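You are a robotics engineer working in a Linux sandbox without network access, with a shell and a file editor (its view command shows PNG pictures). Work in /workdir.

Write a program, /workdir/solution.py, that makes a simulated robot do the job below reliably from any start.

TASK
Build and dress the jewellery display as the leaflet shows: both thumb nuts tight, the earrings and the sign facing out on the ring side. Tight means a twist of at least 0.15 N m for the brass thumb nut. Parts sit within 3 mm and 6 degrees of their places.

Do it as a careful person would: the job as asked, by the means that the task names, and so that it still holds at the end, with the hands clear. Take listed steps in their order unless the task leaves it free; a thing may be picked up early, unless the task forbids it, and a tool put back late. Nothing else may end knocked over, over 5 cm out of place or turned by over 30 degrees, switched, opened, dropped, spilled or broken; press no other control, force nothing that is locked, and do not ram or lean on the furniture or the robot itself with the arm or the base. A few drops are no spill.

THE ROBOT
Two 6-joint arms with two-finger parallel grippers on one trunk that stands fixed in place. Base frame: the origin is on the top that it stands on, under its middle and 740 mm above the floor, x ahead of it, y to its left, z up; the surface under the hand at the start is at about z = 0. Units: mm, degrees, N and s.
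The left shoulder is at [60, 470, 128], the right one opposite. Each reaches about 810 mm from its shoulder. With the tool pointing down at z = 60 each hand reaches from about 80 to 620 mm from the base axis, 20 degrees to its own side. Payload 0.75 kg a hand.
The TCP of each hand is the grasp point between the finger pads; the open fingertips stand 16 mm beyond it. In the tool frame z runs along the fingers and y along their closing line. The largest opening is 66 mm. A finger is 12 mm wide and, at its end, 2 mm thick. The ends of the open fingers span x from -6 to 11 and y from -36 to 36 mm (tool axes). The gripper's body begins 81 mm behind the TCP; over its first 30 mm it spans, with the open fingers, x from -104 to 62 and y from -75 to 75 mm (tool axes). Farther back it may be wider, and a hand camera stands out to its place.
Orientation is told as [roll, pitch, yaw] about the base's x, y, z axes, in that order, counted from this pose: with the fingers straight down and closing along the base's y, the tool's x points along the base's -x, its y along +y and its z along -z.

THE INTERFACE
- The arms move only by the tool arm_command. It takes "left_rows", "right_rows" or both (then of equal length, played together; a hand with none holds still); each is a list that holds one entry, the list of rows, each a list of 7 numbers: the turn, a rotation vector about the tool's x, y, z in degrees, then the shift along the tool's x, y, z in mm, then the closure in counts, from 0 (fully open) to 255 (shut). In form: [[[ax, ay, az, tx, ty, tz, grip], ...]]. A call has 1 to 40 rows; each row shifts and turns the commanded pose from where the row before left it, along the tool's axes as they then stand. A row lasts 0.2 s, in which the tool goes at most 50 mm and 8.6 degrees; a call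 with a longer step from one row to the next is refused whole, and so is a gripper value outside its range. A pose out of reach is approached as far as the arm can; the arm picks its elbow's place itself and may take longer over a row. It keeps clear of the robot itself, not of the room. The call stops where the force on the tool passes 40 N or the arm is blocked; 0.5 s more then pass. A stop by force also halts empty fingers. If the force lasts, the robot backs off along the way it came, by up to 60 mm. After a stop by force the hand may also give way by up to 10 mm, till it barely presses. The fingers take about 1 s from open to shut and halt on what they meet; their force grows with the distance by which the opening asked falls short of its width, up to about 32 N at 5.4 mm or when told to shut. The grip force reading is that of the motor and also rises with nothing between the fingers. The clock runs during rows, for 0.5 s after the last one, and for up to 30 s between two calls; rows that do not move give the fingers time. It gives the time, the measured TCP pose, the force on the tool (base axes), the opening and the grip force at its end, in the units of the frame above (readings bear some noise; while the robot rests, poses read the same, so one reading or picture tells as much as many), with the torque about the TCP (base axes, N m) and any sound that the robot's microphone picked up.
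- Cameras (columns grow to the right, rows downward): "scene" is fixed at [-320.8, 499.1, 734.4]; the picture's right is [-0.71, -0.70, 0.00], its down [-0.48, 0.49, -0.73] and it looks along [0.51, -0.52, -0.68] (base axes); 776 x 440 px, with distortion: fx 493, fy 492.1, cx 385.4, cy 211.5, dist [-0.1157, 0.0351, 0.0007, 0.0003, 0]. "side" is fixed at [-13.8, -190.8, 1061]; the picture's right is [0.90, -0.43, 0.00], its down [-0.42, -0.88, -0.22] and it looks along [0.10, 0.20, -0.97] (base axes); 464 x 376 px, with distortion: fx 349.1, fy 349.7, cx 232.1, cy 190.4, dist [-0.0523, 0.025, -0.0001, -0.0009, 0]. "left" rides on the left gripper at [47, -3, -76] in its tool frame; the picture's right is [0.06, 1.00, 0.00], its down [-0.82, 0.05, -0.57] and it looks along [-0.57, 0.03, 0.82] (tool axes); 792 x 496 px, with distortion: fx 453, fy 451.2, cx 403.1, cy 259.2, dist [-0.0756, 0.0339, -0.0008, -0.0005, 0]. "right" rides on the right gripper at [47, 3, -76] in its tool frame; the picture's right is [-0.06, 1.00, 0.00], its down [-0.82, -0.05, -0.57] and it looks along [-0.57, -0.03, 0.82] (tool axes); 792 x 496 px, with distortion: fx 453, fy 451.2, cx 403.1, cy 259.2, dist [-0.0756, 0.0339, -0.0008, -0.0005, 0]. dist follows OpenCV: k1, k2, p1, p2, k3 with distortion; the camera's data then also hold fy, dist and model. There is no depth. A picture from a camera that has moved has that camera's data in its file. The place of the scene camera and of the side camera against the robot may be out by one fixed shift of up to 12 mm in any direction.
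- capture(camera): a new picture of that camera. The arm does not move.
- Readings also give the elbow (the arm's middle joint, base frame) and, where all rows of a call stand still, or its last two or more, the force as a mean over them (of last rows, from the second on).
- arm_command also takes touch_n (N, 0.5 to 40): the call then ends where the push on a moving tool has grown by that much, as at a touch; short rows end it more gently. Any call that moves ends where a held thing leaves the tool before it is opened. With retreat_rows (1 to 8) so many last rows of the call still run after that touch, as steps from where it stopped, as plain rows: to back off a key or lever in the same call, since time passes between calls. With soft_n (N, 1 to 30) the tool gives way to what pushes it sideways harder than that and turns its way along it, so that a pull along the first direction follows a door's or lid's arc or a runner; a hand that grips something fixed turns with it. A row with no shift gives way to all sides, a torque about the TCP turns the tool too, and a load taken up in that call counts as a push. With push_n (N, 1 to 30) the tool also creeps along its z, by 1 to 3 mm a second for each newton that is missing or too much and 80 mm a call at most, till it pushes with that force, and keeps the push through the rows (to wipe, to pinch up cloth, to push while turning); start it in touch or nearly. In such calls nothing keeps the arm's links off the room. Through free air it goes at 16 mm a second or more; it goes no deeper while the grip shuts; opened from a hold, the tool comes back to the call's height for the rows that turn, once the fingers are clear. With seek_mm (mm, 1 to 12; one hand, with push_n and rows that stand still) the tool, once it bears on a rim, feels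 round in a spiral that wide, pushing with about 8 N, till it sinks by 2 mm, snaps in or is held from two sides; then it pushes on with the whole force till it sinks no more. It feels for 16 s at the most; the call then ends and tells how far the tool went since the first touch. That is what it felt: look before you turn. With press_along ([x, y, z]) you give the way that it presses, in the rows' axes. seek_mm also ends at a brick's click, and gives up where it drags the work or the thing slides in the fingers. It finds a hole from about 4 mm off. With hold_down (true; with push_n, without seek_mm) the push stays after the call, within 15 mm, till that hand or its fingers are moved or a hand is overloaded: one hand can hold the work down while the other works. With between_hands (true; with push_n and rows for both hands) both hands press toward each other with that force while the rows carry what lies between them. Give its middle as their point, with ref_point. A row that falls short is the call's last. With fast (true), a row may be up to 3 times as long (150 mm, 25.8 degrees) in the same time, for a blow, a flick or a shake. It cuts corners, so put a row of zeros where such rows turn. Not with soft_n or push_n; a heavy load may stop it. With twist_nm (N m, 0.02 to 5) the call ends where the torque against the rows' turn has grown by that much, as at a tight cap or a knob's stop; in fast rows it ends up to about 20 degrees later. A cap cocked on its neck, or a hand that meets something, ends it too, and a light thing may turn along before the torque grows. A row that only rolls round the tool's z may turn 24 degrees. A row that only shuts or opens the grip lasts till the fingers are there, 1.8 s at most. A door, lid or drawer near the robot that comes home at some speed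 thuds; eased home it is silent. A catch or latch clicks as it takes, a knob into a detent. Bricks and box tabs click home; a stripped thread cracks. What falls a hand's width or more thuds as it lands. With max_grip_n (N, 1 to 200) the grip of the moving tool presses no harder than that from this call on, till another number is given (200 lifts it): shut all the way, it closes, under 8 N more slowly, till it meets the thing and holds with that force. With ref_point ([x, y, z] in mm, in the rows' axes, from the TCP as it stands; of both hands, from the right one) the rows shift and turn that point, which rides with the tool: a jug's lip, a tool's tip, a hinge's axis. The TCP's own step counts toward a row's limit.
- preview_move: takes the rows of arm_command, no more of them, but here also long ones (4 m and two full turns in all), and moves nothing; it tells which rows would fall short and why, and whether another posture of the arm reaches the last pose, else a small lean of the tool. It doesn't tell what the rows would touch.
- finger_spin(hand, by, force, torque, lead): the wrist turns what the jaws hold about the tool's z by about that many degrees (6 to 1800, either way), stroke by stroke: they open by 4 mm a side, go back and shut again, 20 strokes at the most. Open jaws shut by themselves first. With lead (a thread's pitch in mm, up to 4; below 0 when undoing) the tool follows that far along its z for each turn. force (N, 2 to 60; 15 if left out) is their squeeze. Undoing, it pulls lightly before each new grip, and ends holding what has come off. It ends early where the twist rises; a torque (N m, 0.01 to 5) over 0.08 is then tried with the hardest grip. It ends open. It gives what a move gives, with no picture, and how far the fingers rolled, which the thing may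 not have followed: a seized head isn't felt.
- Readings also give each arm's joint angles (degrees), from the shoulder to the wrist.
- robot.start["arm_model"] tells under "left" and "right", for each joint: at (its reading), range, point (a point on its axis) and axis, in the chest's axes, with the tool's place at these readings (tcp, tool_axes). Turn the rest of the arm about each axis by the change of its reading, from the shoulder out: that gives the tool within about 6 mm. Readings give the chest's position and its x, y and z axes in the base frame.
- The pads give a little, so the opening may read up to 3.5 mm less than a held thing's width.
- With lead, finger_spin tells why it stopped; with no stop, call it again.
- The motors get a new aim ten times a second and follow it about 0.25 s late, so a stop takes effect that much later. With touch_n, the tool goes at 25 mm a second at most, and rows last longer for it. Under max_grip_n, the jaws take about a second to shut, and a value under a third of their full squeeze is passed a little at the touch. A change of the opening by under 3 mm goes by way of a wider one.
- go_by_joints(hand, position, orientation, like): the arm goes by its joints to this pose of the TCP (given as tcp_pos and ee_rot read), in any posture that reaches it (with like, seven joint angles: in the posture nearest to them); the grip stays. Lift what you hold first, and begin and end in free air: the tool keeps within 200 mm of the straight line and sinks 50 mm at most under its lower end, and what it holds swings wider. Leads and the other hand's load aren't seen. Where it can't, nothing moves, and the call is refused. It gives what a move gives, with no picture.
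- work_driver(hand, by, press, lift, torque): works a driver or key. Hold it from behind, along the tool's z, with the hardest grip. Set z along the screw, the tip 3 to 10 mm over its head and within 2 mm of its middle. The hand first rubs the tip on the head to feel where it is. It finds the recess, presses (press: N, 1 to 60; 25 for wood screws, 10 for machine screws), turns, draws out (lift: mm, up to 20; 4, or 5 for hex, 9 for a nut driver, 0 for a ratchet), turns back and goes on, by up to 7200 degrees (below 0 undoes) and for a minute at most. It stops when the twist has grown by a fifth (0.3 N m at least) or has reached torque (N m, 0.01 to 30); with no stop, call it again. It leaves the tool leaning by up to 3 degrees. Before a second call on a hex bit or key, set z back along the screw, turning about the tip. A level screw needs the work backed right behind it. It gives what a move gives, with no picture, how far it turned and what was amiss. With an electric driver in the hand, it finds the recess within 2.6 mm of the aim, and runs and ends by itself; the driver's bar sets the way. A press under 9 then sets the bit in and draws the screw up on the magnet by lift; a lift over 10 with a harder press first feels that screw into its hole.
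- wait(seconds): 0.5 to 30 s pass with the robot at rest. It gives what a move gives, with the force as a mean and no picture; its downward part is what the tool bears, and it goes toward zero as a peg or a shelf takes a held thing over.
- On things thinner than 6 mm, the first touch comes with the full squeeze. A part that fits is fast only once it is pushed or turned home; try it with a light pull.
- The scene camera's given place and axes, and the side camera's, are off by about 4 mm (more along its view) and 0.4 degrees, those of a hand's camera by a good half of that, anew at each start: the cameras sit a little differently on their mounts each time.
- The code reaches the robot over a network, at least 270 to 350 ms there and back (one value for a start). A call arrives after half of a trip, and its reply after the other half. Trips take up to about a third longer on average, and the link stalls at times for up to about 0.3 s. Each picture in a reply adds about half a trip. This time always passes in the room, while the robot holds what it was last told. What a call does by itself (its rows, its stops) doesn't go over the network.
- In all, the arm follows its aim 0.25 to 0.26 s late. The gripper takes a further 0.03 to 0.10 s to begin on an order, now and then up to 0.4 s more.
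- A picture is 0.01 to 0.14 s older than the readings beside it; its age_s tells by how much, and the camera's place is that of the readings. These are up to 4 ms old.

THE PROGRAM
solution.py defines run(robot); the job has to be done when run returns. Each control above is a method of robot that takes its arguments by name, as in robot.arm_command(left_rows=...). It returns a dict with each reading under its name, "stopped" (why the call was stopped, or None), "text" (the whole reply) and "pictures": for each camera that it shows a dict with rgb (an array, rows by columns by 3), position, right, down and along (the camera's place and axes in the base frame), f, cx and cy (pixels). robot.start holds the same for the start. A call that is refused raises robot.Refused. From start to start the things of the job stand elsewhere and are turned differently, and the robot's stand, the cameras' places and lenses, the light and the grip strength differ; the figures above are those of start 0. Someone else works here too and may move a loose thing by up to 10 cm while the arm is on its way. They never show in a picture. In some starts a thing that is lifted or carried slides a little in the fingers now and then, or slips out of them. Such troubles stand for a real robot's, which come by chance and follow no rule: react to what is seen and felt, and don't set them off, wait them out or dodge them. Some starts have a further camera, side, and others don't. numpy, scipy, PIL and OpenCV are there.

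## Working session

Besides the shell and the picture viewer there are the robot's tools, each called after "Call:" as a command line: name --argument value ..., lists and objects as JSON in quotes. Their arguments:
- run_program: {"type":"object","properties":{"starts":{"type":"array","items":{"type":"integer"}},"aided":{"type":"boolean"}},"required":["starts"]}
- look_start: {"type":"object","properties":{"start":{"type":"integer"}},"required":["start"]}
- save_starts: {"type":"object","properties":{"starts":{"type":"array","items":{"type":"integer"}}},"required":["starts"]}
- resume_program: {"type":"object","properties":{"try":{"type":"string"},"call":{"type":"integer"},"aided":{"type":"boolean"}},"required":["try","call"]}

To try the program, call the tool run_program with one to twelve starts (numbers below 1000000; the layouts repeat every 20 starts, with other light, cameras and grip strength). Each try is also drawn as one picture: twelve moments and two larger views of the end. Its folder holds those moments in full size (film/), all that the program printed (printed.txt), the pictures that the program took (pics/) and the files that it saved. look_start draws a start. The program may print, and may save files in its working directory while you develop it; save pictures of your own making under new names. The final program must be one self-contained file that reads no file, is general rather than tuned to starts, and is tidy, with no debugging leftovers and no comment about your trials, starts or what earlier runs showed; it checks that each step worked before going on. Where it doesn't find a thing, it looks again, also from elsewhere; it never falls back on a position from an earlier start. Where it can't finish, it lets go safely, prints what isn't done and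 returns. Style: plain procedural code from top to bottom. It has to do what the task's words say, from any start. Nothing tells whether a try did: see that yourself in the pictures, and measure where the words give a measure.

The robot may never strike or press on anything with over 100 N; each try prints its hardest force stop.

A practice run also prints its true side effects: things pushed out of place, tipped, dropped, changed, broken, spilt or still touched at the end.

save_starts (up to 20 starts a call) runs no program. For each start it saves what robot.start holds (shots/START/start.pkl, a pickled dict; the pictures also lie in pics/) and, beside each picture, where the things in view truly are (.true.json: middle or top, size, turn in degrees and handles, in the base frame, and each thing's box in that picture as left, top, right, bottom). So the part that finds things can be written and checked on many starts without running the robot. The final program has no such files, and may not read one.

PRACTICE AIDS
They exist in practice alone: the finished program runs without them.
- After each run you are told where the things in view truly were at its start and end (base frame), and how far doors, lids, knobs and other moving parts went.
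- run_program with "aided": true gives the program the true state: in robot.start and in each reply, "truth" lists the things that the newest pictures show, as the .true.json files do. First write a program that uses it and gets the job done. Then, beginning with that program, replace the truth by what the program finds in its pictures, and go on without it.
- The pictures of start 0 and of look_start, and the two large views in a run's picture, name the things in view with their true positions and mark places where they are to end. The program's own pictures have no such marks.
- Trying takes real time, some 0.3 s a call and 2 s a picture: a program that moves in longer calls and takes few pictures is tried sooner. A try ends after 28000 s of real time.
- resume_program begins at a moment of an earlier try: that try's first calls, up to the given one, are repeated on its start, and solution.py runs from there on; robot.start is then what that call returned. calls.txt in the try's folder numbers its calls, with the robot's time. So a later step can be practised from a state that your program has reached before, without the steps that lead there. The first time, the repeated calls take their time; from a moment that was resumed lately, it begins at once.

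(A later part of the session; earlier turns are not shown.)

```bash
cd /workdir && ls runs/021_start45 && wc runs/021_start45/log.txt && head -c 7000 runs/021_start45/log.txt; cat dev/t12.py
```

```text
calls.txt
film
film.png
log.txt
pics
printed.txt
replies.pkl
snap001.pkl
snap002.pkl
snap003.pkl
snap004.pkl
snap005.pkl
snap006.pkl
snap007.pkl
snap008.pkl
snap009.pkl
snap010.pkl
snap011.pkl
snap012.pkl
snap013.pkl
snap014.pkl
snap015.pkl
snap016.pkl
solution.py
trace.txt
  210  3451 20196 runs/021_start45/log.txt
   8.1 c5 p1 spot [320.88 203.62] [384.  20.   0.  -0.  -0. -96.]
   8.1 c5 p1 sight left 0.96 0.79 [ 0.04 -0.02  0.02 -0.01  0.04  0.02]
   8.1 c5 p1 adjust [376.46  30.16 -96.57  -0.     0.15   0.11  -0.09   0.95  -0.21  -0.     0.01  -0.2    0.    -0.     0.     0.     0.     0.     0.     0.     0.     0.     0.     0.    -0.     0.     0.     0.    -0.    -0.    -0.     0.     0.  ] 0.07
  17.4 c7 p2 sight left 0.97 0.99 [ 3.66 -2.41  0.51 -0.22 -0.45 -0.44]
  17.4 c7 p2 adjust [374.35  29.44 -97.24  -0.     0.02   0.23  -0.25   1.1    0.46  -0.04   0.12  -0.6    0.    -0.     0.01   0.01  -0.    -0.     0.     0.     0.     0.     0.     0.     0.     0.     0.     0.     0.    -0.     0.    -0.    -0.  ] 0.11
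  21.3 c9 p3 sight left 0.96 0.73 [-0.11 -1.23  0.19 -0.42 -0.05  0.14]
  21.3 c9 p3 adjust [373.26  30.89 -97.23  -0.     0.03   0.21  -0.26   0.99   0.49  -0.72   2.    -0.39   0.01   0.03   0.01   0.06   0.     0.     0.     0.     0.     0.     0.     0.     0.     0.     0.    -0.    -0.     0.     0.     0.    -0.  ] 0.20
  26.1 c11 p4 sight left 0.88 0.79 [-0.1  -0.13 -0.45  0.42 -0.34  0.01]
  26.1 c11 p4 adjust [374.58  30.2  -97.05  -0.     0.26   0.2   -0.32   1.03   0.2    1.16   1.33   1.54   0.22   0.01  -0.22   0.06  -0.1   -0.02   0.     0.     0.     0.     0.     0.     0.     0.     0.     0.    -0.     0.    -0.    -0.     0.  ] 0.43
  34.2 c13 p5 sight left 0.97 0.91 [-0.18 -0.41  0.1  -0.28 -0.08 -0.05]
  34.2 c13 p5 adjust [377.82  32.18 -97.15   0.     0.26   0.21  -0.31   1.     0.28   4.35   3.3    1.66   0.1   -0.03  -0.15   0.05  -0.05  -0.01   0.     0.     0.     0.     0.     0.     0.     0.     0.    -0.     0.    -0.     0.     0.     0.  ] 0.49
  38.0 c15 p6 sight left 0.96 0.80 [ 0.05  0.35  0.17 -0.17  0.06 -0.06]
  38.0 c15 p6 adjust [377.93  32.56 -97.13  -0.     0.25   0.19  -0.3    1.04   0.23   4.19   3.54   1.54   0.13  -0.03  -0.16   0.05  -0.05  -0.01   0.     0.     0.     0.     0.     0.     0.     0.     0.     0.     0.    -0.     0.    -0.     0.  ] 0.49
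  42.7 c17 p7 sight left 0.90 0.84 [-0.67  0.24 -0.29  0.22 -0.32  0.12]
  42.7 c17 p7 adjust [375.65  32.16 -97.06   0.     0.3    0.23  -0.31   1.07   0.11   1.79   2.82   2.01   0.2   -0.09  -0.22   0.05  -0.09  -0.02   0.     0.     0.     0.     0.     0.     0.     0.     0.     0.    -0.     0.    -0.    -0.     0.  ] 0.57
  47.4 c19 p8 sight left 0.95 0.77 [ 0.55 -0.1   0.34 -0.23  0.01  0.03]
  47.4 c19 p8 adjust [373.62  34.74 -97.05   0.     0.34   0.15  -0.28   1.08   0.16  -0.29   5.67   2.     0.26  -0.07  -0.16   0.05  -0.09  -0.02   0.     0.     0.     0.     0.     0.     0.     0.     0.     0.    -0.     0.    -0.    -0.     0.  ] 0.57
  47.4 c19 p8 adjust [374.69  34.65 -97.15  -0.     0.33   0.15  -0.28   1.08   0.28   0.77   5.6    1.9    0.07  -0.15  -0.14   0.02  -0.04  -0.04   0.     0.     0.     0.     0.     0.     0.     0.     0.    -0.    -0.    -0.    -0.     0.     0.  ] 0.61
  56.4 c22 p9 spot [281.2  156.83] [370.  12.   0.  -0.  -0. -96.]
  56.4 c22 p9 sight right 0.80 0.89 [-0.   -0.   -0.02 -0.01 -0.01 -0.  ]
  56.4 c22 p9 adjust [379.38  36.27 -96.71   0.44   0.33   0.15  -0.28   1.08   0.28   2.09   4.76   1.93   0.07  -0.16  -0.12   0.02  -0.04  -0.04   0.58   0.     0.     0.02  -1.74  -1.09  -2.21   2.04  -0.1   -0.    -0.     0.    -0.     0.    -0.  ] 0.59
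  64.7 c24 p10 sight right 0.91 0.83 [-0.14 -2.9  -0.45 -0.2   0.23  0.32]
  64.7 c24 p10 adjust [379.94  36.19 -96.64   0.51   0.33   0.15  -0.28   1.08   0.28   2.14   4.31   1.95   0.08  -0.16  -0.12   0.02  -0.04  -0.04   0.47  -0.11   0.    -0.05  -1.41  -1.23  -1.36   4.23  -0.08  -0.04  -0.05   0.     0.01   0.     0.  ] 0.58
  68.7 c26 p11 sight right 0.98 0.82 [-0.21  0.35 -0.84  0.06 -0.    0.15]
  68.7 c26 p11 adjust [379.71  35.63 -96.67   0.49   0.33   0.15  -0.28   1.08   0.28   2.11   3.9    1.96   0.08  -0.16  -0.11   0.02  -0.04  -0.04   0.4   -0.16  -0.11  -0.12  -1.25  -1.25  -2.2    4.24  -0.5   -0.02  -0.1   -0.02  -0.05   0.04   0.01] 0.58
  78.0 c28 p12 sight right 0.96 1.00 [ 0.79 -1.05 -0.7  -0.06 -0.15  0.01]
  78.0 c28 p12 adjust [381.25  34.55 -96.53   0.62   0.33   0.15  -0.28   1.09   0.27   2.59   2.06   2.01   0.08  -0.18  -0.08   0.02  -0.04  -0.04   0.54  -0.2   -0.12  -0.24  -1.35  -1.25  -0.17   2.38  -1.32  -0.01  -0.03  -0.03   0.02   0.13   0.03] 0.61
  87.4 c30 p13 sight right 0.84 0.83 [-0.51 -0.21 -0.46  0.22  0.24 -0.06]
  87.4 c30 p13 adjust [380.47  33.53 -96.63   0.52   0.33   0.15  -0.28   1.09   0.27   2.6    1.62   2.02   0.08  -0.19  -0.07   0.02  -0.04  -0.04   0.65  -0.11  -0.12  -0.25  -1.38  -0.99  -0.16   0.8   -0.44  -0.18  -0.01  -0.19   0.04   0.24   0.05] 0.63
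  92.3 c32 p14 sight right 0.98 0.93 [ 0.09 -0.03 -0.05  0.17 -0.11 -0.03]
  92.3 c32 p14 adjust [380.41  33.28 -96.64   0.51   0.33   0.15  -0.28   1.09   0.27   2.58   1.41   2.03   0.08  -0.19  -0.07   0.02  -0.04  -0.04   0.66  -0.1   -0.13  -0.26  -1.38  -0.96  -0.15   0.54  -0.46  -0.16   0.    -0.2    0.04   0.24   0.05] 0.61
  99.0 c34 p15 sight right 0.92 0.74 [-0.09  0.19 -0.26  0.21 -0.04 -0.05]
  99.0 c34 p15 adjust [380.26  33.18 -96.66   0.49   0.33   0.15  -0.28   1.09   0.27   2.58   1.41   2.03   0.08  -0.19  -0.07   0.02  -0.04  -0.04   0.67  -0.13  -0.1   -0.24  -1.38  -0.95  -0.15   0.35  -0.45  -0.19   0.    -0.21   0.04   0.25   0.05] 0.61
 106.1 c36 p16 sight right 0.96 0.84 [ 0.24 -0.31 -0.41  0.2   0.05  0.07]
 106.1 c36 p16 adjust [379.51  32.55 -96.73   0.42   0.33   0.15  -0.29   1.09   0.27   2.37   1.19   2.03   0.08  -0.19  -0.07   0.02  -0.04  -0.04   0.55  -0.14  -0.08  -0.24  -1.41  -0.98  -1.74   0.4   -0.4   -0.09   0.01  -0.19   0.04   0.24   0.04] 0.61
 106.1 c36 p16 adjust [379.79  32.48 -96.68   0.47   0.33   0.15  -0.29   1.09   0.27   2.31   0.87   2.04   0.08  -0.2   -0.06   0.02  -0.04  -0.04   0.49  -0.15  -0.08  -0.25  -1.41  -1.13  -1.93   0.66  -0.52   0.13  -0.07  -0.22   0.03   0.19   0.06] 0.70
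 106.1 c36 p16 survey 18 [804  20]
 181.2 c73 p34 recheck base [379.63  32.33   0.18  -0.05  -0.12 -96.44]
 181.2 c73 p34 credit rack 0 [ 332.02 -334.84] [0.   0.2  0.25 0.3  0.43 0.45] 0.00
 181.2 c73 p34 rack [-0.13 -0.13 -0.14 -0.14 -0.14 -0.13  1.32  1.09  1.03  0.98  0.98  1.17]
 181.2 c73 p34 credit shelf 1 [239.85  21.3 ] [0.   0.53 0.54 0.58 0.58 0.64 0.68] 0.00
 181.2 c73 p34 credit post 2 [ 419.04 -156.93] [0.   0.34 0.34 0.38 0.41 0.44 0.48] 0.00
 181.2 c73 p34 credit post 3 [444.79 249.75] [0.   0.35 0.54 0.55 0.6 ] 0.00
 181.2 c73 p34 credit cone 4 [439.96 327.71] [0.   0.38 0.47 0.48 0.5  0.51] 0.00
 181.2 c73 p34 credit cone 5 [173.21 230.33] [0.   0.43 0.43 0.45 0.46 0.47] 0.00
 181.2 c73 p34 credit cone 6 [251.22 193.93] [0.   0.35 0.43 0.44 0.45 0.45 0.48 0.49] 0.00
 181.2 c73 p34 credit nut 7 [150.43  25.98] [0.   0.03 0.26 0.35 0.35 0.45] 0.00
 181.2 c73 p34 credit nut 8 [286.07 323.79] [0.   0.02 0.04 0.04 0.05 0.15 0.19 0.2  0.2 ] 1.00
 181.2 c73 p34 credit nut 8 [544.43  36.01] [0. from core import *
DEV.quiet=True
_credit=credit
def credit(t,P):
    v=_credit(t,P);o.append('%s%.0f'%(t.kind[:3],100*v));return v
import core;core.credit=credit
for run in sys.argv[1:]:
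    s=int(run.split('start')[1]);P=loadsnap(run,1)[0];T=truth_here(s);o=[];t0=time.time()
    JOB.things=[t for t in JOB.things if t.kind not in LOOSE_KINDS+CARDS+['sign']];JOB.slots={}
    for k,kind in enumerate(LOOSE_KINDS):
        t=make_thing(kind+str(k),kind,None)
        if search(t,P):
            JOB.things.append(t)
            if kind=='rack': fill_rack(t,P)
        else: o.append('MISSING')
    o.append('| false:')
    for kind in ['post','cone','nut']+RINGS:
        n=len(o);search(make_thing('x',kind,None),P);o[n:]=[max(o[n:],key=lambda v:int(v[3:]),default='-')]
    err=[(round(min(norm((world(t)-u.pose)[:2,3]) for t in JOB.things if t.kind==u.kind),1),u.kind) for u in T if any(t.kind==u.kind for t in JOB.things)]
    print(s,' '.join(o),'worst %s %s'%max(err),'%.0fs'%(time.time()-t0),flush=True)
```

```bash
cd /workdir && grep -E "credit nut|leaflet" runs/021_start45/log.txt | head -30 | cut -c1-150; cat dev/core.py; cat src/i_job.py
```

```text
 181.2 c73 p34 credit nut 7 [150.43  25.98] [0.   0.03 0.26 0.35 0.35 0.45] 0.00
 181.2 c73 p34 credit nut 8 [286.07 323.79] [0.   0.02 0.04 0.04 0.05 0.15 0.19 0.2  0.2 ] 1.00
 181.2 c73 p34 credit nut 8 [544.43  36.01] [0.   0.   0.   0.06] 0.00
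 181.2 c73 p34 credit nut 8 [547.22 -29.05] [0.   0.   0.   0.06] 0.00
 181.2 c73 p34 credit nut 8 [286.02 323.75] [-0.02  0.    0.02  0.04  0.05  0.15  0.2   0.2   0.22] 1.00
 181.2 c73 p34 credit nut 8 [491.38 236.24] [0. 0. 0. 0. 0. 0. 0.] 0.00
 295.2 c110 p52 credit nut 8 [547.82 -26.32] [0.   0.   0.   0.   0.   0.06 0.06] 0.00
 295.2 c110 p52 credit nut 8 [ 546.41 -107.06] [-0.    0.    0.    0.    0.    0.    0.01  0.05  0.06] 0.00
 295.2 c110 p52 credit nut 8 [547.89 -26.17] [0.   0.   0.   0.   0.   0.05 0.06] 0.00
 295.2 c110 p52 credit nut 8 [544.26  35.28] [0.   0.   0.   0.   0.   0.06] 0.00
 295.2 c110 p52 credit nut 8 [304.76 316.02] [-0. -0. -0. -0. -0. -0.  0.  0.  0.  0.  0.  0.  0.  0.  0.] 1.00
 295.2 c110 p52 credit nut 8 [490.9  235.89] [-0.02  0.    0.    0.    0.    0.    0.    0.    0.    0.01] 0.00
 295.2 c110 p52 credit nut 8 [ 546.44 -107.04] [-0.   -0.    0.    0.    0.    0.    0.    0.01  0.05  0.06] 0.00
 379.8 c147 p70 credit nut 8 [ 546.88 -114.95] [-0.   -0.    0.    0.    0.    0.    0.    0.    0.02  0.02  0.03  0.04] 0.00
 379.8 c147 p70 credit nut 8 [548.15 -27.11] [0.   0.   0.   0.   0.   0.   0.   0.   0.   0.06 0.07] 0.00
 379.8 c147 p70 credit nut 8 [545.    35.06] [0.   0.   0.   0.   0.   0.   0.   0.   0.03 0.06] 0.00
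 379.8 c147 p70 credit nut 8 [265.02 319.99] [-0.   -0.   -0.   -0.    0.    0.    0.    0.    0.    0.    0.    0.    0.    0.    0.    0.    0.01  0
 379.8 c147 p70 credit nut 8 [ 547.33 -114.4 ] [-0.   -0.    0.    0.    0.    0.    0.    0.    0.02  0.02  0.02  0.03] 0.00
 379.8 c147 p70 credit nut 8 [306.98 322.24] [-0.   -0.   -0.   -0.   -0.   -0.   -0.   -0.   -0.   -0.   -0.   -0.    0.    0.    0.    0.    0.    0
 471.1 c190 p88 credit nut 7 [150.73  25.66] [0.   0.07 0.15 0.43 0.47 0.47] 0.00
 471.1 c190 p88 credit nut 8 [ 530.56 -139.45] [0.   0.   0.   0.   0.04] 0.00
 471.1 c190 p88 credit nut 8 [547.97   2.48] [0.   0.   0.   0.01 0.05] 0.00
 471.1 c190 p88 credit nut 8 [ 523.05 -102.65] [0.   0.   0.   0.   0.04] 0.00
 471.1 c190 p88 credit nut 8 [ 523.05 -102.65] [0.   0.   0.   0.   0.04] 0.00
 471.1 c190 p88 credit nut 8 [ 523.05 -102.65] [0.   0.   0.   0.   0.04] 0.00
 554.3 c227 p106 credit nut 8 [278.39 304.68] [-0.   -0.    0.    0.    0.    0.    0.    0.    0.    0.    0.    0.    0.01  0.01] 0.92
 554.3 c227 p106 credit nut 8 [547.09 -18.42] [-0.   -0.    0.    0.    0.    0.    0.    0.    0.01] 0.00
 554.3 c227 p106 credit nut 8 [ 530.85 -140.12] [0.   0.   0.   0.   0.   0.   0.   0.   0.04] 0.00
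 554.3 c227 p106 credit nut 8 [ 522.83 -102.35] [0.   0.   0.   0.   0.   0.   0.   0.04] 0.00
 641.9 c265 p124 credit nut 8 [281.26 303.73] [-0.   -0.   -0.   -0.   -0.    0.    0.    0.    0.    0.    0.    0.    0.    0.    0.    0.    0.    
import glob,pickle,sys,os,json
for _f in sorted(glob.glob('/workdir/src/[a-y]_*.py')): exec(compile(open(_f).read(),_f,'exec'))
np.set_printoptions(suppress=True,linewidth=200,precision=2)
def draw(pic,things,k=1,gam=.7,box=None):
    im=(255*(pic.rgb[:,:,::-1]/255)**gam).astype(np.uint8)
    x0,y0,x1,y1=box or (0,0,im.shape[1],im.shape[0])
    im=cv2.resize(im[y0:y1,x0:x1],None,fx=k,fy=k,interpolation=cv2.INTER_CUBIC if k>1 else cv2.INTER_AREA)
    for t in things:
        e=edge_candidates(t,pic,3)
        ok=(e.weights*(np.abs(e.offsets)<1.6)).max(1)
        for p,o in zip(e.pixels,ok):
            c=(0,255,0) if o>.5 else (0,255,255) if o>.2 else (0,0,255)
            cv2.circle(im,tuple(int(v) for v in (((p-[x0,y0])+.5)*k-.5)*16),14,c,-1,cv2.LINE_AA,4)
    return im
def hs(ims):
    H=max(i.shape[0] for i in ims);return np.hstack([np.pad(i,((0,H-i.shape[0]),(0,3),(0,0))) for i in ims])
def vs(ims):
    H=max(i.shape[1] for i in ims);return np.vstack([np.pad(i,((0,3),(0,H-i.shape[1]),(0,0))) for i in ims])
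def grid(ims,n,out='/workdir/v/a.png'): cv2.imwrite(out,vs([hs(ims[i:i+n]) for i in range(0,len(ims),n)]))
def campose(c):
    T=shift(*c['position']);T[:3,:3]=Rotation.from_matrix(np.array([c['right'],c['down'],c['along']]).T).as_matrix();return T
def truths(s):
    T={}
    for f in glob.glob(f'/workdir/shots/{s%20}/pics/*.true.json'):
        for t in json.load(open(f))['things']: T[(t['name'],tuple(t['centre']))]=t
    return [T[k] for k in sorted(T)]
def mount0(s):
    T=shift(47.2,-3*s,-75.9);T[:3,:3]=Rotation.from_matrix(np.array([[.06*s,.9982,0],[-.817,.049*s,-.5746],[-.5736,.0345*s,.8184]]).T).as_matrix();return T
def picfiles(run):
    F=sorted(glob.glob(f'/workdir/runs/{run}/pics/*.png'),key=lambda f:int(os.path.basename(f).split('_')[0]))
    return F[len(F)-open(f'/workdir/runs/{run}/trace.txt').read().count(' capture '):]
def picdata(f):
    d=json.load(open(f[:-4]+'.json'));d['rgb']=cv2.imread(f)[:,:,::-1].copy();return d
def loadsnap(run,n):
    files=picfiles(run)
    class U(pickle.Unpickler):
        def persistent_load(self,k):
            if k[0]=='shape': return SHAPES[k[1]]
            if k[0]=='rgb' and k[1] is None: return np.zeros((496,792,3),np.uint8)
            if k[0]=='rgb': return cv2.imread(files[k[1]] if isinstance(k[1],int) else f'/workdir/runs/{run}/pics/000_{k[1]}.png')[:,:,::-1].copy()
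    job,extra=U(open(f'/workdir/runs/{run}/snap{n:03d}.pkl','rb')).load()
    vars(JOB).update(vars(job))
    for e in extra:
        for p in e if isinstance(e,list) else [e]:
            if hasattr(p,'maps'): p.maps={}
    return extra
def named(n): return [t for t in JOB.things if t.name==n][0]
KIND={'display base':'base','slotted shelf':'shelf','ring cone':'cone','square post':'post','brass thumb nut':'nut','small sign':'sign','jade ring':'jade','amber ring':'amber','amethyst ring':'amethyst'}
def true_things(ts):
    out=[]
    for i,t in enumerate(ts):
        k=KIND.get(t['name']) or (t['name'].split()[0] if 'earring' in t['name'] else None)
        if k is None: continue
        if k not in SHAPES: k='card'
        out.append(make_thing(t['name']+str(i),k,shift(t['centre'][0],t['centre'][1],t['foot_top_z'][0])@turn(Z,t['yaw'])))
    return out
def pix_rays(p,step):
    H,W=p.rgb.shape[:2];g=np.stack(np.meshgrid(np.arange(0.,W,step),np.arange(0.,H,step)),-1)
    r=cv2.undistortPoints(((g-p.centre)/p.focal).reshape(-1,1,2),np.eye(3),np.array(p.dist,float))[:,0]
    return carry(world(p),900*np.c_[r,np.ones(len(r))]),g.shape[:2]
def gather(p,things,C):
    pts,sh=pix_rays(p,2);eye=world(p)[:3,3];M=[]
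    for t in things:
        if norm(world(t)[:3,3]-eye)>480 or not to_pixels(p,carry(world(t),t.shape.points))[1].any(): continue
        cols=list(dict.fromkeys(t.shape.colour))
        for k,hl in enumerate(t.shape.hulls):
            s=make_thing('x','x',world(t),None,Record(**dict(vars(t.shape),hulls=[hl])))
            m=hidden_by(s,eye,pts,0).reshape(sh);M.append((t,list(COLOURS)[cols[min(k,len(cols)-1)]],m))
    tot=sum(m.astype(int) for _,_,m in M);T=tint(cv2.GaussianBlur(p.rgb.astype(np.float32),(0,0),.8))[::2,::2]-p.white
    clear=cv2.erode(blind_map(p),np.ones((15,15),np.uint8))[::2,::2]>0
    for t,c,m in M:
        m=cv2.erode(np.uint8(m&(tot==1)&clear),np.ones((3,3),np.uint8))>0;v=T[m]
        if c in('jade','amber','amethyst'): v=v[norm(v[:,:2],axis=1)>.15]
        C.setdefault(c,[]).append(v[np.random.permutation(len(v))[:60]])
    return T,tot,clear,pts,sh
def scatter(C,out='/workdir/v/a.png'):
    col=dict(table=(255,200,120),walnut=(20,60,140),beech=(120,220,240),white=(255,255,255),brass=(0,200,160),kraft=(200,120,255),black=(128,128,128),jade=(0,255,0),amber=(0,120,255),amethyst=(255,0,200),turquoise=(255,255,0),carnelian=(0,0,255),lapis=(255,0,0))
    ims=[]
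    for (i,j),(xr,yr) in zip(((0,1),(0,2),(1,2)),(((-1.2,1.4),(1,-2.2)),((-1.2,1.4),(.5,-2.7)),((-1.8,.8),(.5,-2.7)))):
        im=np.zeros((640,520,3),np.uint8)
        for v in np.arange(-3,2,.2):
            x=int((v-xr[0])*200);y=int((yr[0]-v)*200);cv2.line(im,(x,0),(x,640),(40,40,40));cv2.line(im,(0,y),(640,y),(40,40,40));cv2.putText(im,'%.1f'%v,(x,10),0,.3,(255,255,255));cv2.putText(im,'%.1f'%v,(0,y),0,.3,(255,255,255))
        for c,v in C.items():
            v=np.vstack(v);v=v[np.random.permutation(len(v))[:3000]];x=((v[:,i]-xr[0])*200).astype(int).clip(0,519);y=((yr[0]-v[:,j])*200).astype(int).clip(0,639);im[y,x]=col[c]
        ims.append(im)
    grid(ims,3,out)
def truth_here(s):
    T=true_things(truths(s));B=[t for t in T if t.kind=='base'][0];M=named('base').pose@inv(B.pose)
    for t in T: t.pose=M@t.pose
    return T
def rectify(p,pose,xs,zs,k=5,axes=(0,2),off=0):
    u,v=np.meshgrid(np.arange(xs[0],xs[1],1/k),np.arange(zs[1],zs[0],-1/k));P=np.full(u.shape+(3,),float(off));P[...,axes[0]]=u;P[...,axes[1]]=v
    im=sample(p.rgb,to_pixels(p,carry(pose,P))[0])[:,:,::-1];im=(255*(im/255)**.6).astype(np.uint8).copy()
    for x in range(-(-xs[0]//10)*10,xs[1],10):
        for z in range(-(-zs[0]//10)*10,zs[1],10): cv2.circle(im,(int((x-xs[0])*k),int((zs[1]-z)*k)),1,(0,0,255) if x and z else (0,255,0),-1)
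    return im
# ---------------------------------------------------------------------------
# The job
# ---------------------------------------------------------------------------

def clear_hands():
    """Put back what is held, open the fingers and draw both hands away."""
    for hand in JOB.hands:
        if hand.held:
            put_back(hand)
        elif hand.closure > closure_for(10):
            set_fingers(hand, closure_for(hand.width + 24))
    for hand in sorted(JOB.hands, key=lambda one: -one.pose[2, 3]):
        stand_back(hand)
        set_fingers(hand, 0)


def persist(step, *arguments):
    """Do a step; when it goes wrong, clear the hands, see where everything is now and do it again."""
    for attempt in range(4):
        try:
            if attempt:
                clear_hands()
                for hand in JOB.hands:
                    take_charge(hand)
                if JOB.base in JOB.things:
                    take_stock()
            return step(*arguments)
        except (Trouble, ValueError, JOB.robot.Refused) as trouble:     # a search with no result gives a ValueError
            log("TROUBLE", trouble, traceback.format_exc() * (type(trouble) is not Trouble))
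            snapshot("trouble")
            JOB.troubles += 1
            if attempt == 3 or JOB.troubles > 10:
                raise Trouble(str(trouble)) from trouble
            print("Trying again:", trouble)


def occupant(seat):
    return next((thing for thing in JOB.things if thing.on is seat), None)


def fill_next(wanted):
    """Fill the first empty seat that the arms can reach. A part that sits askew in it is set in anew."""
    loose = [thing for thing in JOB.things if all(thing.on is not seat for _, seat in wanted)]
    empty = [(kind, seat) for kind, seat in wanted if not occupant(seat)]
    for kind, seat in empty:
        parts = [part for part in loose if part.kind == kind]
        askew = [part for part in parts if norm((world(part) - world(seat))[:3, 3]) < 20]
        moves, part = min(((plan_moves(part, seat), part) for part in askew or parts), key=lambda p: cost_of(p[0]))
        if cost_of(moves) < np.inf:
            move_part(part, moves)
            snapshot("installed")
            return
    if empty:
        raise Trouble("no hand can bring the %s to its place" % empty[0][0])


def install(wanted):
    """Fill seats, each given as (kind of part, seat); give the parts set in."""
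    while not all(occupant(seat) for _, seat in wanted):
        persist(fill_next, wanted)
    return [occupant(seat) for _, seat in wanted]


def fetch_out(part, wanted):
    """Move a part to an open spot if it could hardly be reached once the wanted ones stand in their seats."""
    present = JOB.things
    JOB.things = present + [make_thing("planned", kind, world(seat)) for kind, seat in wanted]
    cost = min(way.cost for way in ways_at(part, place_of(part)))
    spots = stations(part)
    JOB.things = present
    log("fetch", part.name, cost)
    if cost > 30 and spots:
        takings = ways_at(part, place_of(part))
        moves = min(([best_move(takings, ways_at(part, spot))] for spot in spots), key=cost_of)
        if cost_of(moves) < np.inf:
            move_part(part, moves)


def straighten(cards):
    """Stand the cards upright in their slots, and see that they stay so."""
    leaning = cards
    for _ in range(4):
        for card in leaning:
            stand_upright(card)
        watch_with_both(cards[1])
        pictures, _ = measure(JOB.hands, cards + landmarks(cards[1].on))
        log("leans", *[lean(card.pose) for card in cards])
        confirm(cards, pictures)
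        leaning = [card for card in cards if lean(card.pose) > 3.5]
        if not leaning:
            return
    raise Trouble("the %s keeps leaning" % leaning[0].kind)


def build(undone):
    """Go through the leaflet's steps, striking each off the list when it is done."""
    for hand in JOB.hands:
        take_charge(hand)
    base, leaflet = JOB.base, find_leaflet()
    JOB.things.append(leaflet)
    persist(calibrate, base)
    JOB.things.append(base)
    fit([leaflet], persist(take_stock), [(leaflet, [10, 10, 0.1, 0.1, 0.1, 2])], (24, 10, 3))

    cones = install([("cone", make_seat(base, shift(*at, 19), 7)) for at in HOLES])
    undone.remove("cones")
    install([(stone, make_seat(cone, shift(z=12), 42)) for stone, cone in zip(RINGS, cones)])
    undone.remove("rings")
    install([("sign", make_seat(base, shift(*SIGN_SLOT, 16), 10))])
    undone.remove("sign")

    frame = [("post", make_seat(base, shift(*at, 10), 16)) for at in SOCKETS]
    frame.append(("shelf", make_seat(base, shift(0, SOCKETS[0][1], 10 + POST_BODY), 24)))
    for nut in [thing for thing in JOB.things if thing.kind == "nut"]:
        persist(fetch_out, nut, frame)
    posts = install(frame[:2])
    undone.remove("posts")
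    shelf, = install(frame[2:])
    undone.remove("shelf")
    nuts = install([("nut", make_seat(post, shift(z=NUT_START), 2)) for post in posts])
    undone.remove("nuts")
    for nut in nuts:
        persist(tighten, nut, [])
        snapshot("installed")
    undone.remove("tightening the nuts")

    slots = [make_seat(shelf, shift(x, 0, 6), 10) for x in CARD_SLOTS]
    for stone in CARDS:
        JOB.slots[stone] += slots
    cards = install(list(zip(CARDS, slots)))
    undone.remove("earring cards")
    persist(straighten, cards)
    undone.remove("straightening the cards")


def run(robot):
    set_up(robot)
    undone = ["cones", "rings", "sign", "posts", "shelf", "nuts", "tightening the nuts", "earring cards",
              "straightening the cards", "clearing the hands"]
    try:
        build(undone)
    except (Trouble, robot.Refused) as trouble:
        print("Giving up:", trouble)
    for _ in range(3):
        try:
            clear_hands()
            undone.remove("clearing the hands")
            break
        except (Trouble, ValueError, robot.Refused) as trouble:
            print("While clearing the hands:", trouble)
    print("Not done: " + ", ".join(undone) if undone else "The display is built and dressed.")
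```

```bash
cd /workdir && cat src/e_look.py; ls runs/021_start45/pics | head -50
```

```text
# ---------------------------------------------------------------------------
# Looking, and calibrating the arms
# ---------------------------------------------------------------------------

TABLE_SPOTS = np.array([(x, y, 10.0) for x in range(0, 601, 25) for y in range(-500, 501, 25)
                        if np.hypot(x, y) > 70 and np.hypot(x - 60, abs(y) - 470) > 140 and np.hypot(x, y) < 650])


def look(hand):
    """A picture from the hand's camera. It rides on the hand, so it holds only till the hand moves."""
    data = JOB.robot.capture(camera=hand.name)["pictures"][hand.name]
    reading = camera_pose(data) @ inv(hand.read_mount)
    hand.skews.append(true_joints(hand, reading) - hand.joints)
    note_pose(hand, reading_at(hand, true_joints(hand, reading) - np.median(hand.skews, 0)))
    picture = make_picture(data, hand.white, hand.mount, hand)
    picture.hand, picture.reading = hand, reading
    picture.screens = JOB.things + hand.body + other_hand(hand).body
    return picture


def keep(picture):
    """Fix a picture, and the grippers that it shows, where they are now."""
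    picture.screens = [make_thing(s.name, s.kind, world(s), None, s.shape) if s.kind == "gripper" else s
                       for s in picture.screens]
    attach(picture, None)
    return picture


def imagined_picture(hand, joints):
    """The camera as it would stand in that posture, with the fingers open."""
    tool = Record(pose=tool_pose(hand, joints), on=None)
    picture = make_picture(hand.lens, hand.white, hand.mount, tool)
    picture.screens = [make_thing(f.name, f.kind, shift(y=f.on.side * FULL_OPENING / 2), tool, f.shape)
                       for f in hand.body[:4]]
    return picture


def viewpoints(hand, targets, distances, leans, count=400, beside=(), floor=0.0):
    """Random postures, clear of everything, from which the camera looks at one of the targets."""
    uniform = JOB.random.uniform
    cameras = (shift(*JOB.random.choice(targets, count).T) @ turn(Z, uniform(0, 360, count))
               @ turn(Y, 180 + uniform(*leans, count)) @ turn(Z, uniform(0, 360, count))
               @ shift(z=-uniform(*distances, count)) @ turn(X, -7))
    joints = arm_joints(hand, cameras @ inv(hand.mount))
    joints = joints[(joint_margin(joints) > 3) & (np.abs(joints[:, 3]) < 65) & (joints[:, 4] > 30)]
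    return joints[clearance(hand, joints, FULL_OPENING, beside=beside, floor=floor) > 18]


def effort(hand, joints):
    """About how many seconds the way to each posture takes."""
    return np.abs((joints - hand.joints) / JOINT_RATES).max(-1)


def rest_posture(hand):
    return np.array([-5 * hand.side, -15, 85, 0, 100, 0.0])


def stand_back(hand):
    """Take a hand to its place of rest; if the other is in its way and free, that one goes first."""
    if effort(hand, rest_posture(hand)) > 0.2:
        try:
            travel(hand, rest_posture(hand))
        except Trouble:
            if other_hand(hand).held:
                raise
            travel(other_hand(hand), rest_posture(other_hand(hand)))
            travel(hand, rest_posture(hand))


def fit_mount(hand, pictures):
    """Find where the camera sits on the hand from the fingers that it sees."""
    camera = Record(pose=hand.read_mount, on=hand)
    views = [make_picture(dict(hand.lens, rgb=picture.rgb), hand.white, np.eye(4), camera) for picture in pictures]
    for view in views:
        view.screens = [make_thing("knuckle", f.kind, f.pose, f.on, f.shape) for f in hand.body[1:4:2]]
    covariance = fit(hand.body[0:4:2], views, [(camera, [1.5, 1.5, 3, 0.25, 0.25, 0.25])], (24, 10, 4, 3))
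    hand.mount = hand.finger_mount = camera.pose
    hand.mount_weight = inv(np.linalg.cholesky(covariance + np.diag([0.25, 0.25, 0.3, 0.01, 0.01, 0.05]) ** 2))


def sight_base(base, picture, reaches):
    """The base's pose in a picture's own frame, with its weights; None if the picture doesn't bear it out."""
    seen = make_thing(base.name, base.kind, base.pose)
    covariance = fit([seen], [picture], [(seen, [10, 10, 10, 2, 2, 2])], reaches)
    borne, share = support(seen, [picture])
    log("sight", picture.hand.name, borne, share, to_twist(inv(base.pose) @ seen.pose))
    if borne < 0.75 or share < 0.35:
        return None
    noise = np.diag([0.25, 0.25, 0.25, 0.05, 0.05, 0.05]) ** 2
    return Record(hand=picture.hand, reading=picture.reading, pose=inv(world(picture)) @ seen.pose,
                  weight=inv(np.linalg.cholesky(2 * covariance + noise)))


def adjust_arms(base, sightings):
    """Fit the joints' zero errors, the mounts and the places of arms and base to all sightings; give the misfit."""
    def unpack(values):
        return shift(*values[:2]) @ turn(Z, values[2]), [np.split(arm, [6, 9]) for arm in np.split(values[3:], 2)]

    def misfit(values):
        pose, arms = unpack(values)
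        terms = []
        for hand, (offsets, stand, mount) in zip(JOB.hands, arms):
            terms += [offsets / [1.5, 0.6, 0.6, 4, 4, 4], stand / [9, 9, 2], hand.mount_weight @ mount]
            own = [s for s in sightings if s.hand is hand]
            if own:
                joints = arm_joints(hand, shift(*stand) @ np.array([s.reading for s in own]), 0)
                tools = tool_pose(hand, joints - np.median(hand.skews, 0) + offsets)
                cameras = tools @ hand.finger_mount @ from_twist(mount)
                terms += [s.weight @ to_twist(inv(camera @ s.pose) @ pose) for s, camera in zip(own, cameras)]
        return np.concatenate(terms)

    guess = np.r_[base.pose[:2, 3], heading(base.pose), *(np.r_[h.offsets, h.stand, np.zeros(6)] for h in JOB.hands)]
    guess = least_squares(misfit, guess, method="lm", xtol=1e-5).x
    result = least_squares(misfit, guess, loss="cauchy", f_scale=3, max_nfev=10)
    base.pose, arms = unpack(result.x)
    log("adjust", result.x, np.sqrt(np.mean(result.fun ** 2)))
    for hand, (offsets, stand, mount) in zip(JOB.hands, arms):
        hand.offsets, hand.stand, hand.mount = offsets, stand, hand.finger_mount @ from_twist(mount)
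        note_pose(hand, hand.reading)
        note_aim(hand, hand.aim)
    return np.sqrt(np.mean(result.fun ** 2))


def spot_base(picture):
    """Search one picture for the base, whichever way round it lies."""
    base = make_thing("base", "base", None)
    middles = [shift(x, y) for x in (260, 460) for y in (-100, 100)]
    sweep(base, [picture], [at @ turn(Z, angle) for at in middles for angle in range(-180, 0, 10)], 100, 10)
    sweep(base, [picture], [base.pose @ turn(Z, angle) for angle in range(-8, 9, 2)], 16, 4)
    ways = [make_thing(base.name, base.kind, base.pose @ turn(Z, angle)) for angle in (0, 180)]
    scores = []
    for way in ways:
        fit([way], [picture], [(way, [8, 8, 20, 4, 4, 2])], (36, 24, 12, 5, 3))
        edges = edge_candidates(way, picture, 3)
        scores.append(((edges.weights * (np.abs(edges.offsets) < 1.6)).max(1) - 0.15).sum())
    log("spot", scores, to_twist(base.pose))
    return ways[np.argmax(scores)]


def calibrate(base):
    """Look at the base from many postures of each arm and learn from that where the hands truly are."""
    for hand in JOB.hands:
        fit_mount(hand, [Record(rgb=hand.lens["rgb"])])
    sightings = []
    for hand in JOB.hands:
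        stand_back(other_hand(hand))
        beside, pictures, done = [other_hand(hand).joints], [], []
        while len(done) < 8 and len(pictures) < 16:
            if done:
                postures = viewpoints(hand, [base.pose[:3, 3] + [0, 0, 20]], (250, 330), (5, 45), 1500, beside, 137)
                novelty = cdist(postures * [1, 2, 1, 2, 2, 0.7], np.array(done) * [1, 2, 1, 2, 2, 0.7]).min(1)
                travel(hand, postures[np.argmax(novelty - 6 * effort(hand, postures))])
            else:
                target = base.pose[:3, 3] + JOB.random.normal(0, [50, 50, 0]) * bool(pictures)
                postures = viewpoints(hand, [target], (380, 430), (15, 35), 1500, beside, 162)
                travel(hand, postures[np.argmin(effort(hand, postures))])
            pictures.append(look(hand))
            sighting = done and sight_base(base, pictures[-1], (45, 20, 8, 3))
            if not sighting:
                guess = spot_base(pictures[-1])
                if sightings and abs(wrapped(heading(guess.pose) - heading(base.pose))) > 90:
                    guess.pose = guess.pose @ turn(Z, 180)
                sighting = sight_base(guess, pictures[-1], (3, 3))
                if sighting and not sightings:
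                    base.pose = guess.pose
            if sighting:
                sightings.append(sighting)
                done.append(hand.joints)
                adjust_arms(base, sightings)
        if len(done) < 5:
            raise Trouble("the %s camera doesn't find the base" % hand.name)
        fit_mount(hand, pictures)
        if adjust_arms(base, sightings) > 5:
            raise Trouble("the pictures disagree about where the base is")


def survey():
    """Pictures that together show each spot of the table twice."""
    spots, views = TABLE_SPOTS, []
    for hand in JOB.hands:
        clear = blind_map(imagined_picture(hand, hand.joints))
        clear = cv2.erode(clear, np.ones((41, 41), np.uint8), borderValue=0)
        for joints in viewpoints(hand, spots, (300, 400), (0, 35), 1500, [rest_posture(other_hand(hand))], 162)[:300]:
            camera = imagined_picture(hand, joints)
            pixels, seen = to_pixels(camera, spots)
            sight = world(camera)[:3, 3] - spots
            slant = norm(sight[:, :2], axis=1) / sight[:, 2]       # from straight above, glare hides the colours
            seen &= (sample(clear, pixels[None])[0] > 0) & (norm(sight, axis=1) < 480) & (slant > 0.25) & (slant < 1.1)
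            views.append(Record(name=len(views), hand=hand, joints=joints, seen=seen))
    wanted, chosen = np.full(len(spots), 2), []
    while views and len(chosen) < 18:
        view = max(views, key=lambda v: v.seen @ wanted ** 2 * (1 - abs(v.joints[5]) / 900))
        if view.seen @ wanted ** 2 <= 10:
            break
        chosen.append(view)
        views.remove(view)
        wanted = (wanted - view.seen).clip(min=0)
    log("survey", len(chosen), np.bincount(wanted))
    pictures = []
    for hand in sorted(JOB.hands, key=lambda h: -effort(h, rest_posture(h))):
        own = [view for view in chosen if view.hand is hand]
        while own:
            view = min(own, key=lambda v: effort(hand, v.joints))
            own.remove(view)
            stand_back(other_hand(hand))
            hand.closure = 0
            travel(hand, view.joints)
            pictures.append(keep(look(hand)))
    return pictures


def set_up(robot):
    JOB.robot, JOB.random, JOB.troubles = robot, np.random.default_rng(1), 0
    JOB.hands = [make_hand("left", 1, robot.start), make_hand("right", -1, robot.start)]
    JOB.things = [make_thing("pole", "pole", np.eye(4))]
    JOB.things += [make_thing(h.name + " foot", "arm foot", shift(*h.shoulder[:2])) for h in JOB.hands]
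    JOB.base = make_thing("base", "base", shift(360))       # the search for it begins straight ahead
    JOB.missing = [make_thing("%s %d" % (kind, k), kind, None) for k, kind in enumerate(LOOSE_KINDS)]
    JOB.slots = {}                                          # for each kind of card, the slots that it fits
    note_readings(robot.start)


000_left.json
000_left.png
000_right.json
000_right.png
000_scene.json
000_scene.png
000_side.json
000_side.png
006_left.json
006_left.png
009_left.json
009_left.png
011_left.json
011_left.png
014_left.json
014_left.png
017_left.json
017_left.png
019_left.json
019_left.png
022_left.json
022_left.png
024_left.json
024_left.png
029_right.json
029_right.png
032_right.json
032_right.png
034_right.json
034_right.png
037_right.json
037_right.png
040_right.json
040_right.png
042_right.json
042_right.png
046_right.json
046_right.png
049_right.json
049_right.png
052_right.json
052_right.png
054_right.json
054_right.png
057_right.json
057_right.png
059_right.json
059_right.png
062_right.json
062_right.png
```

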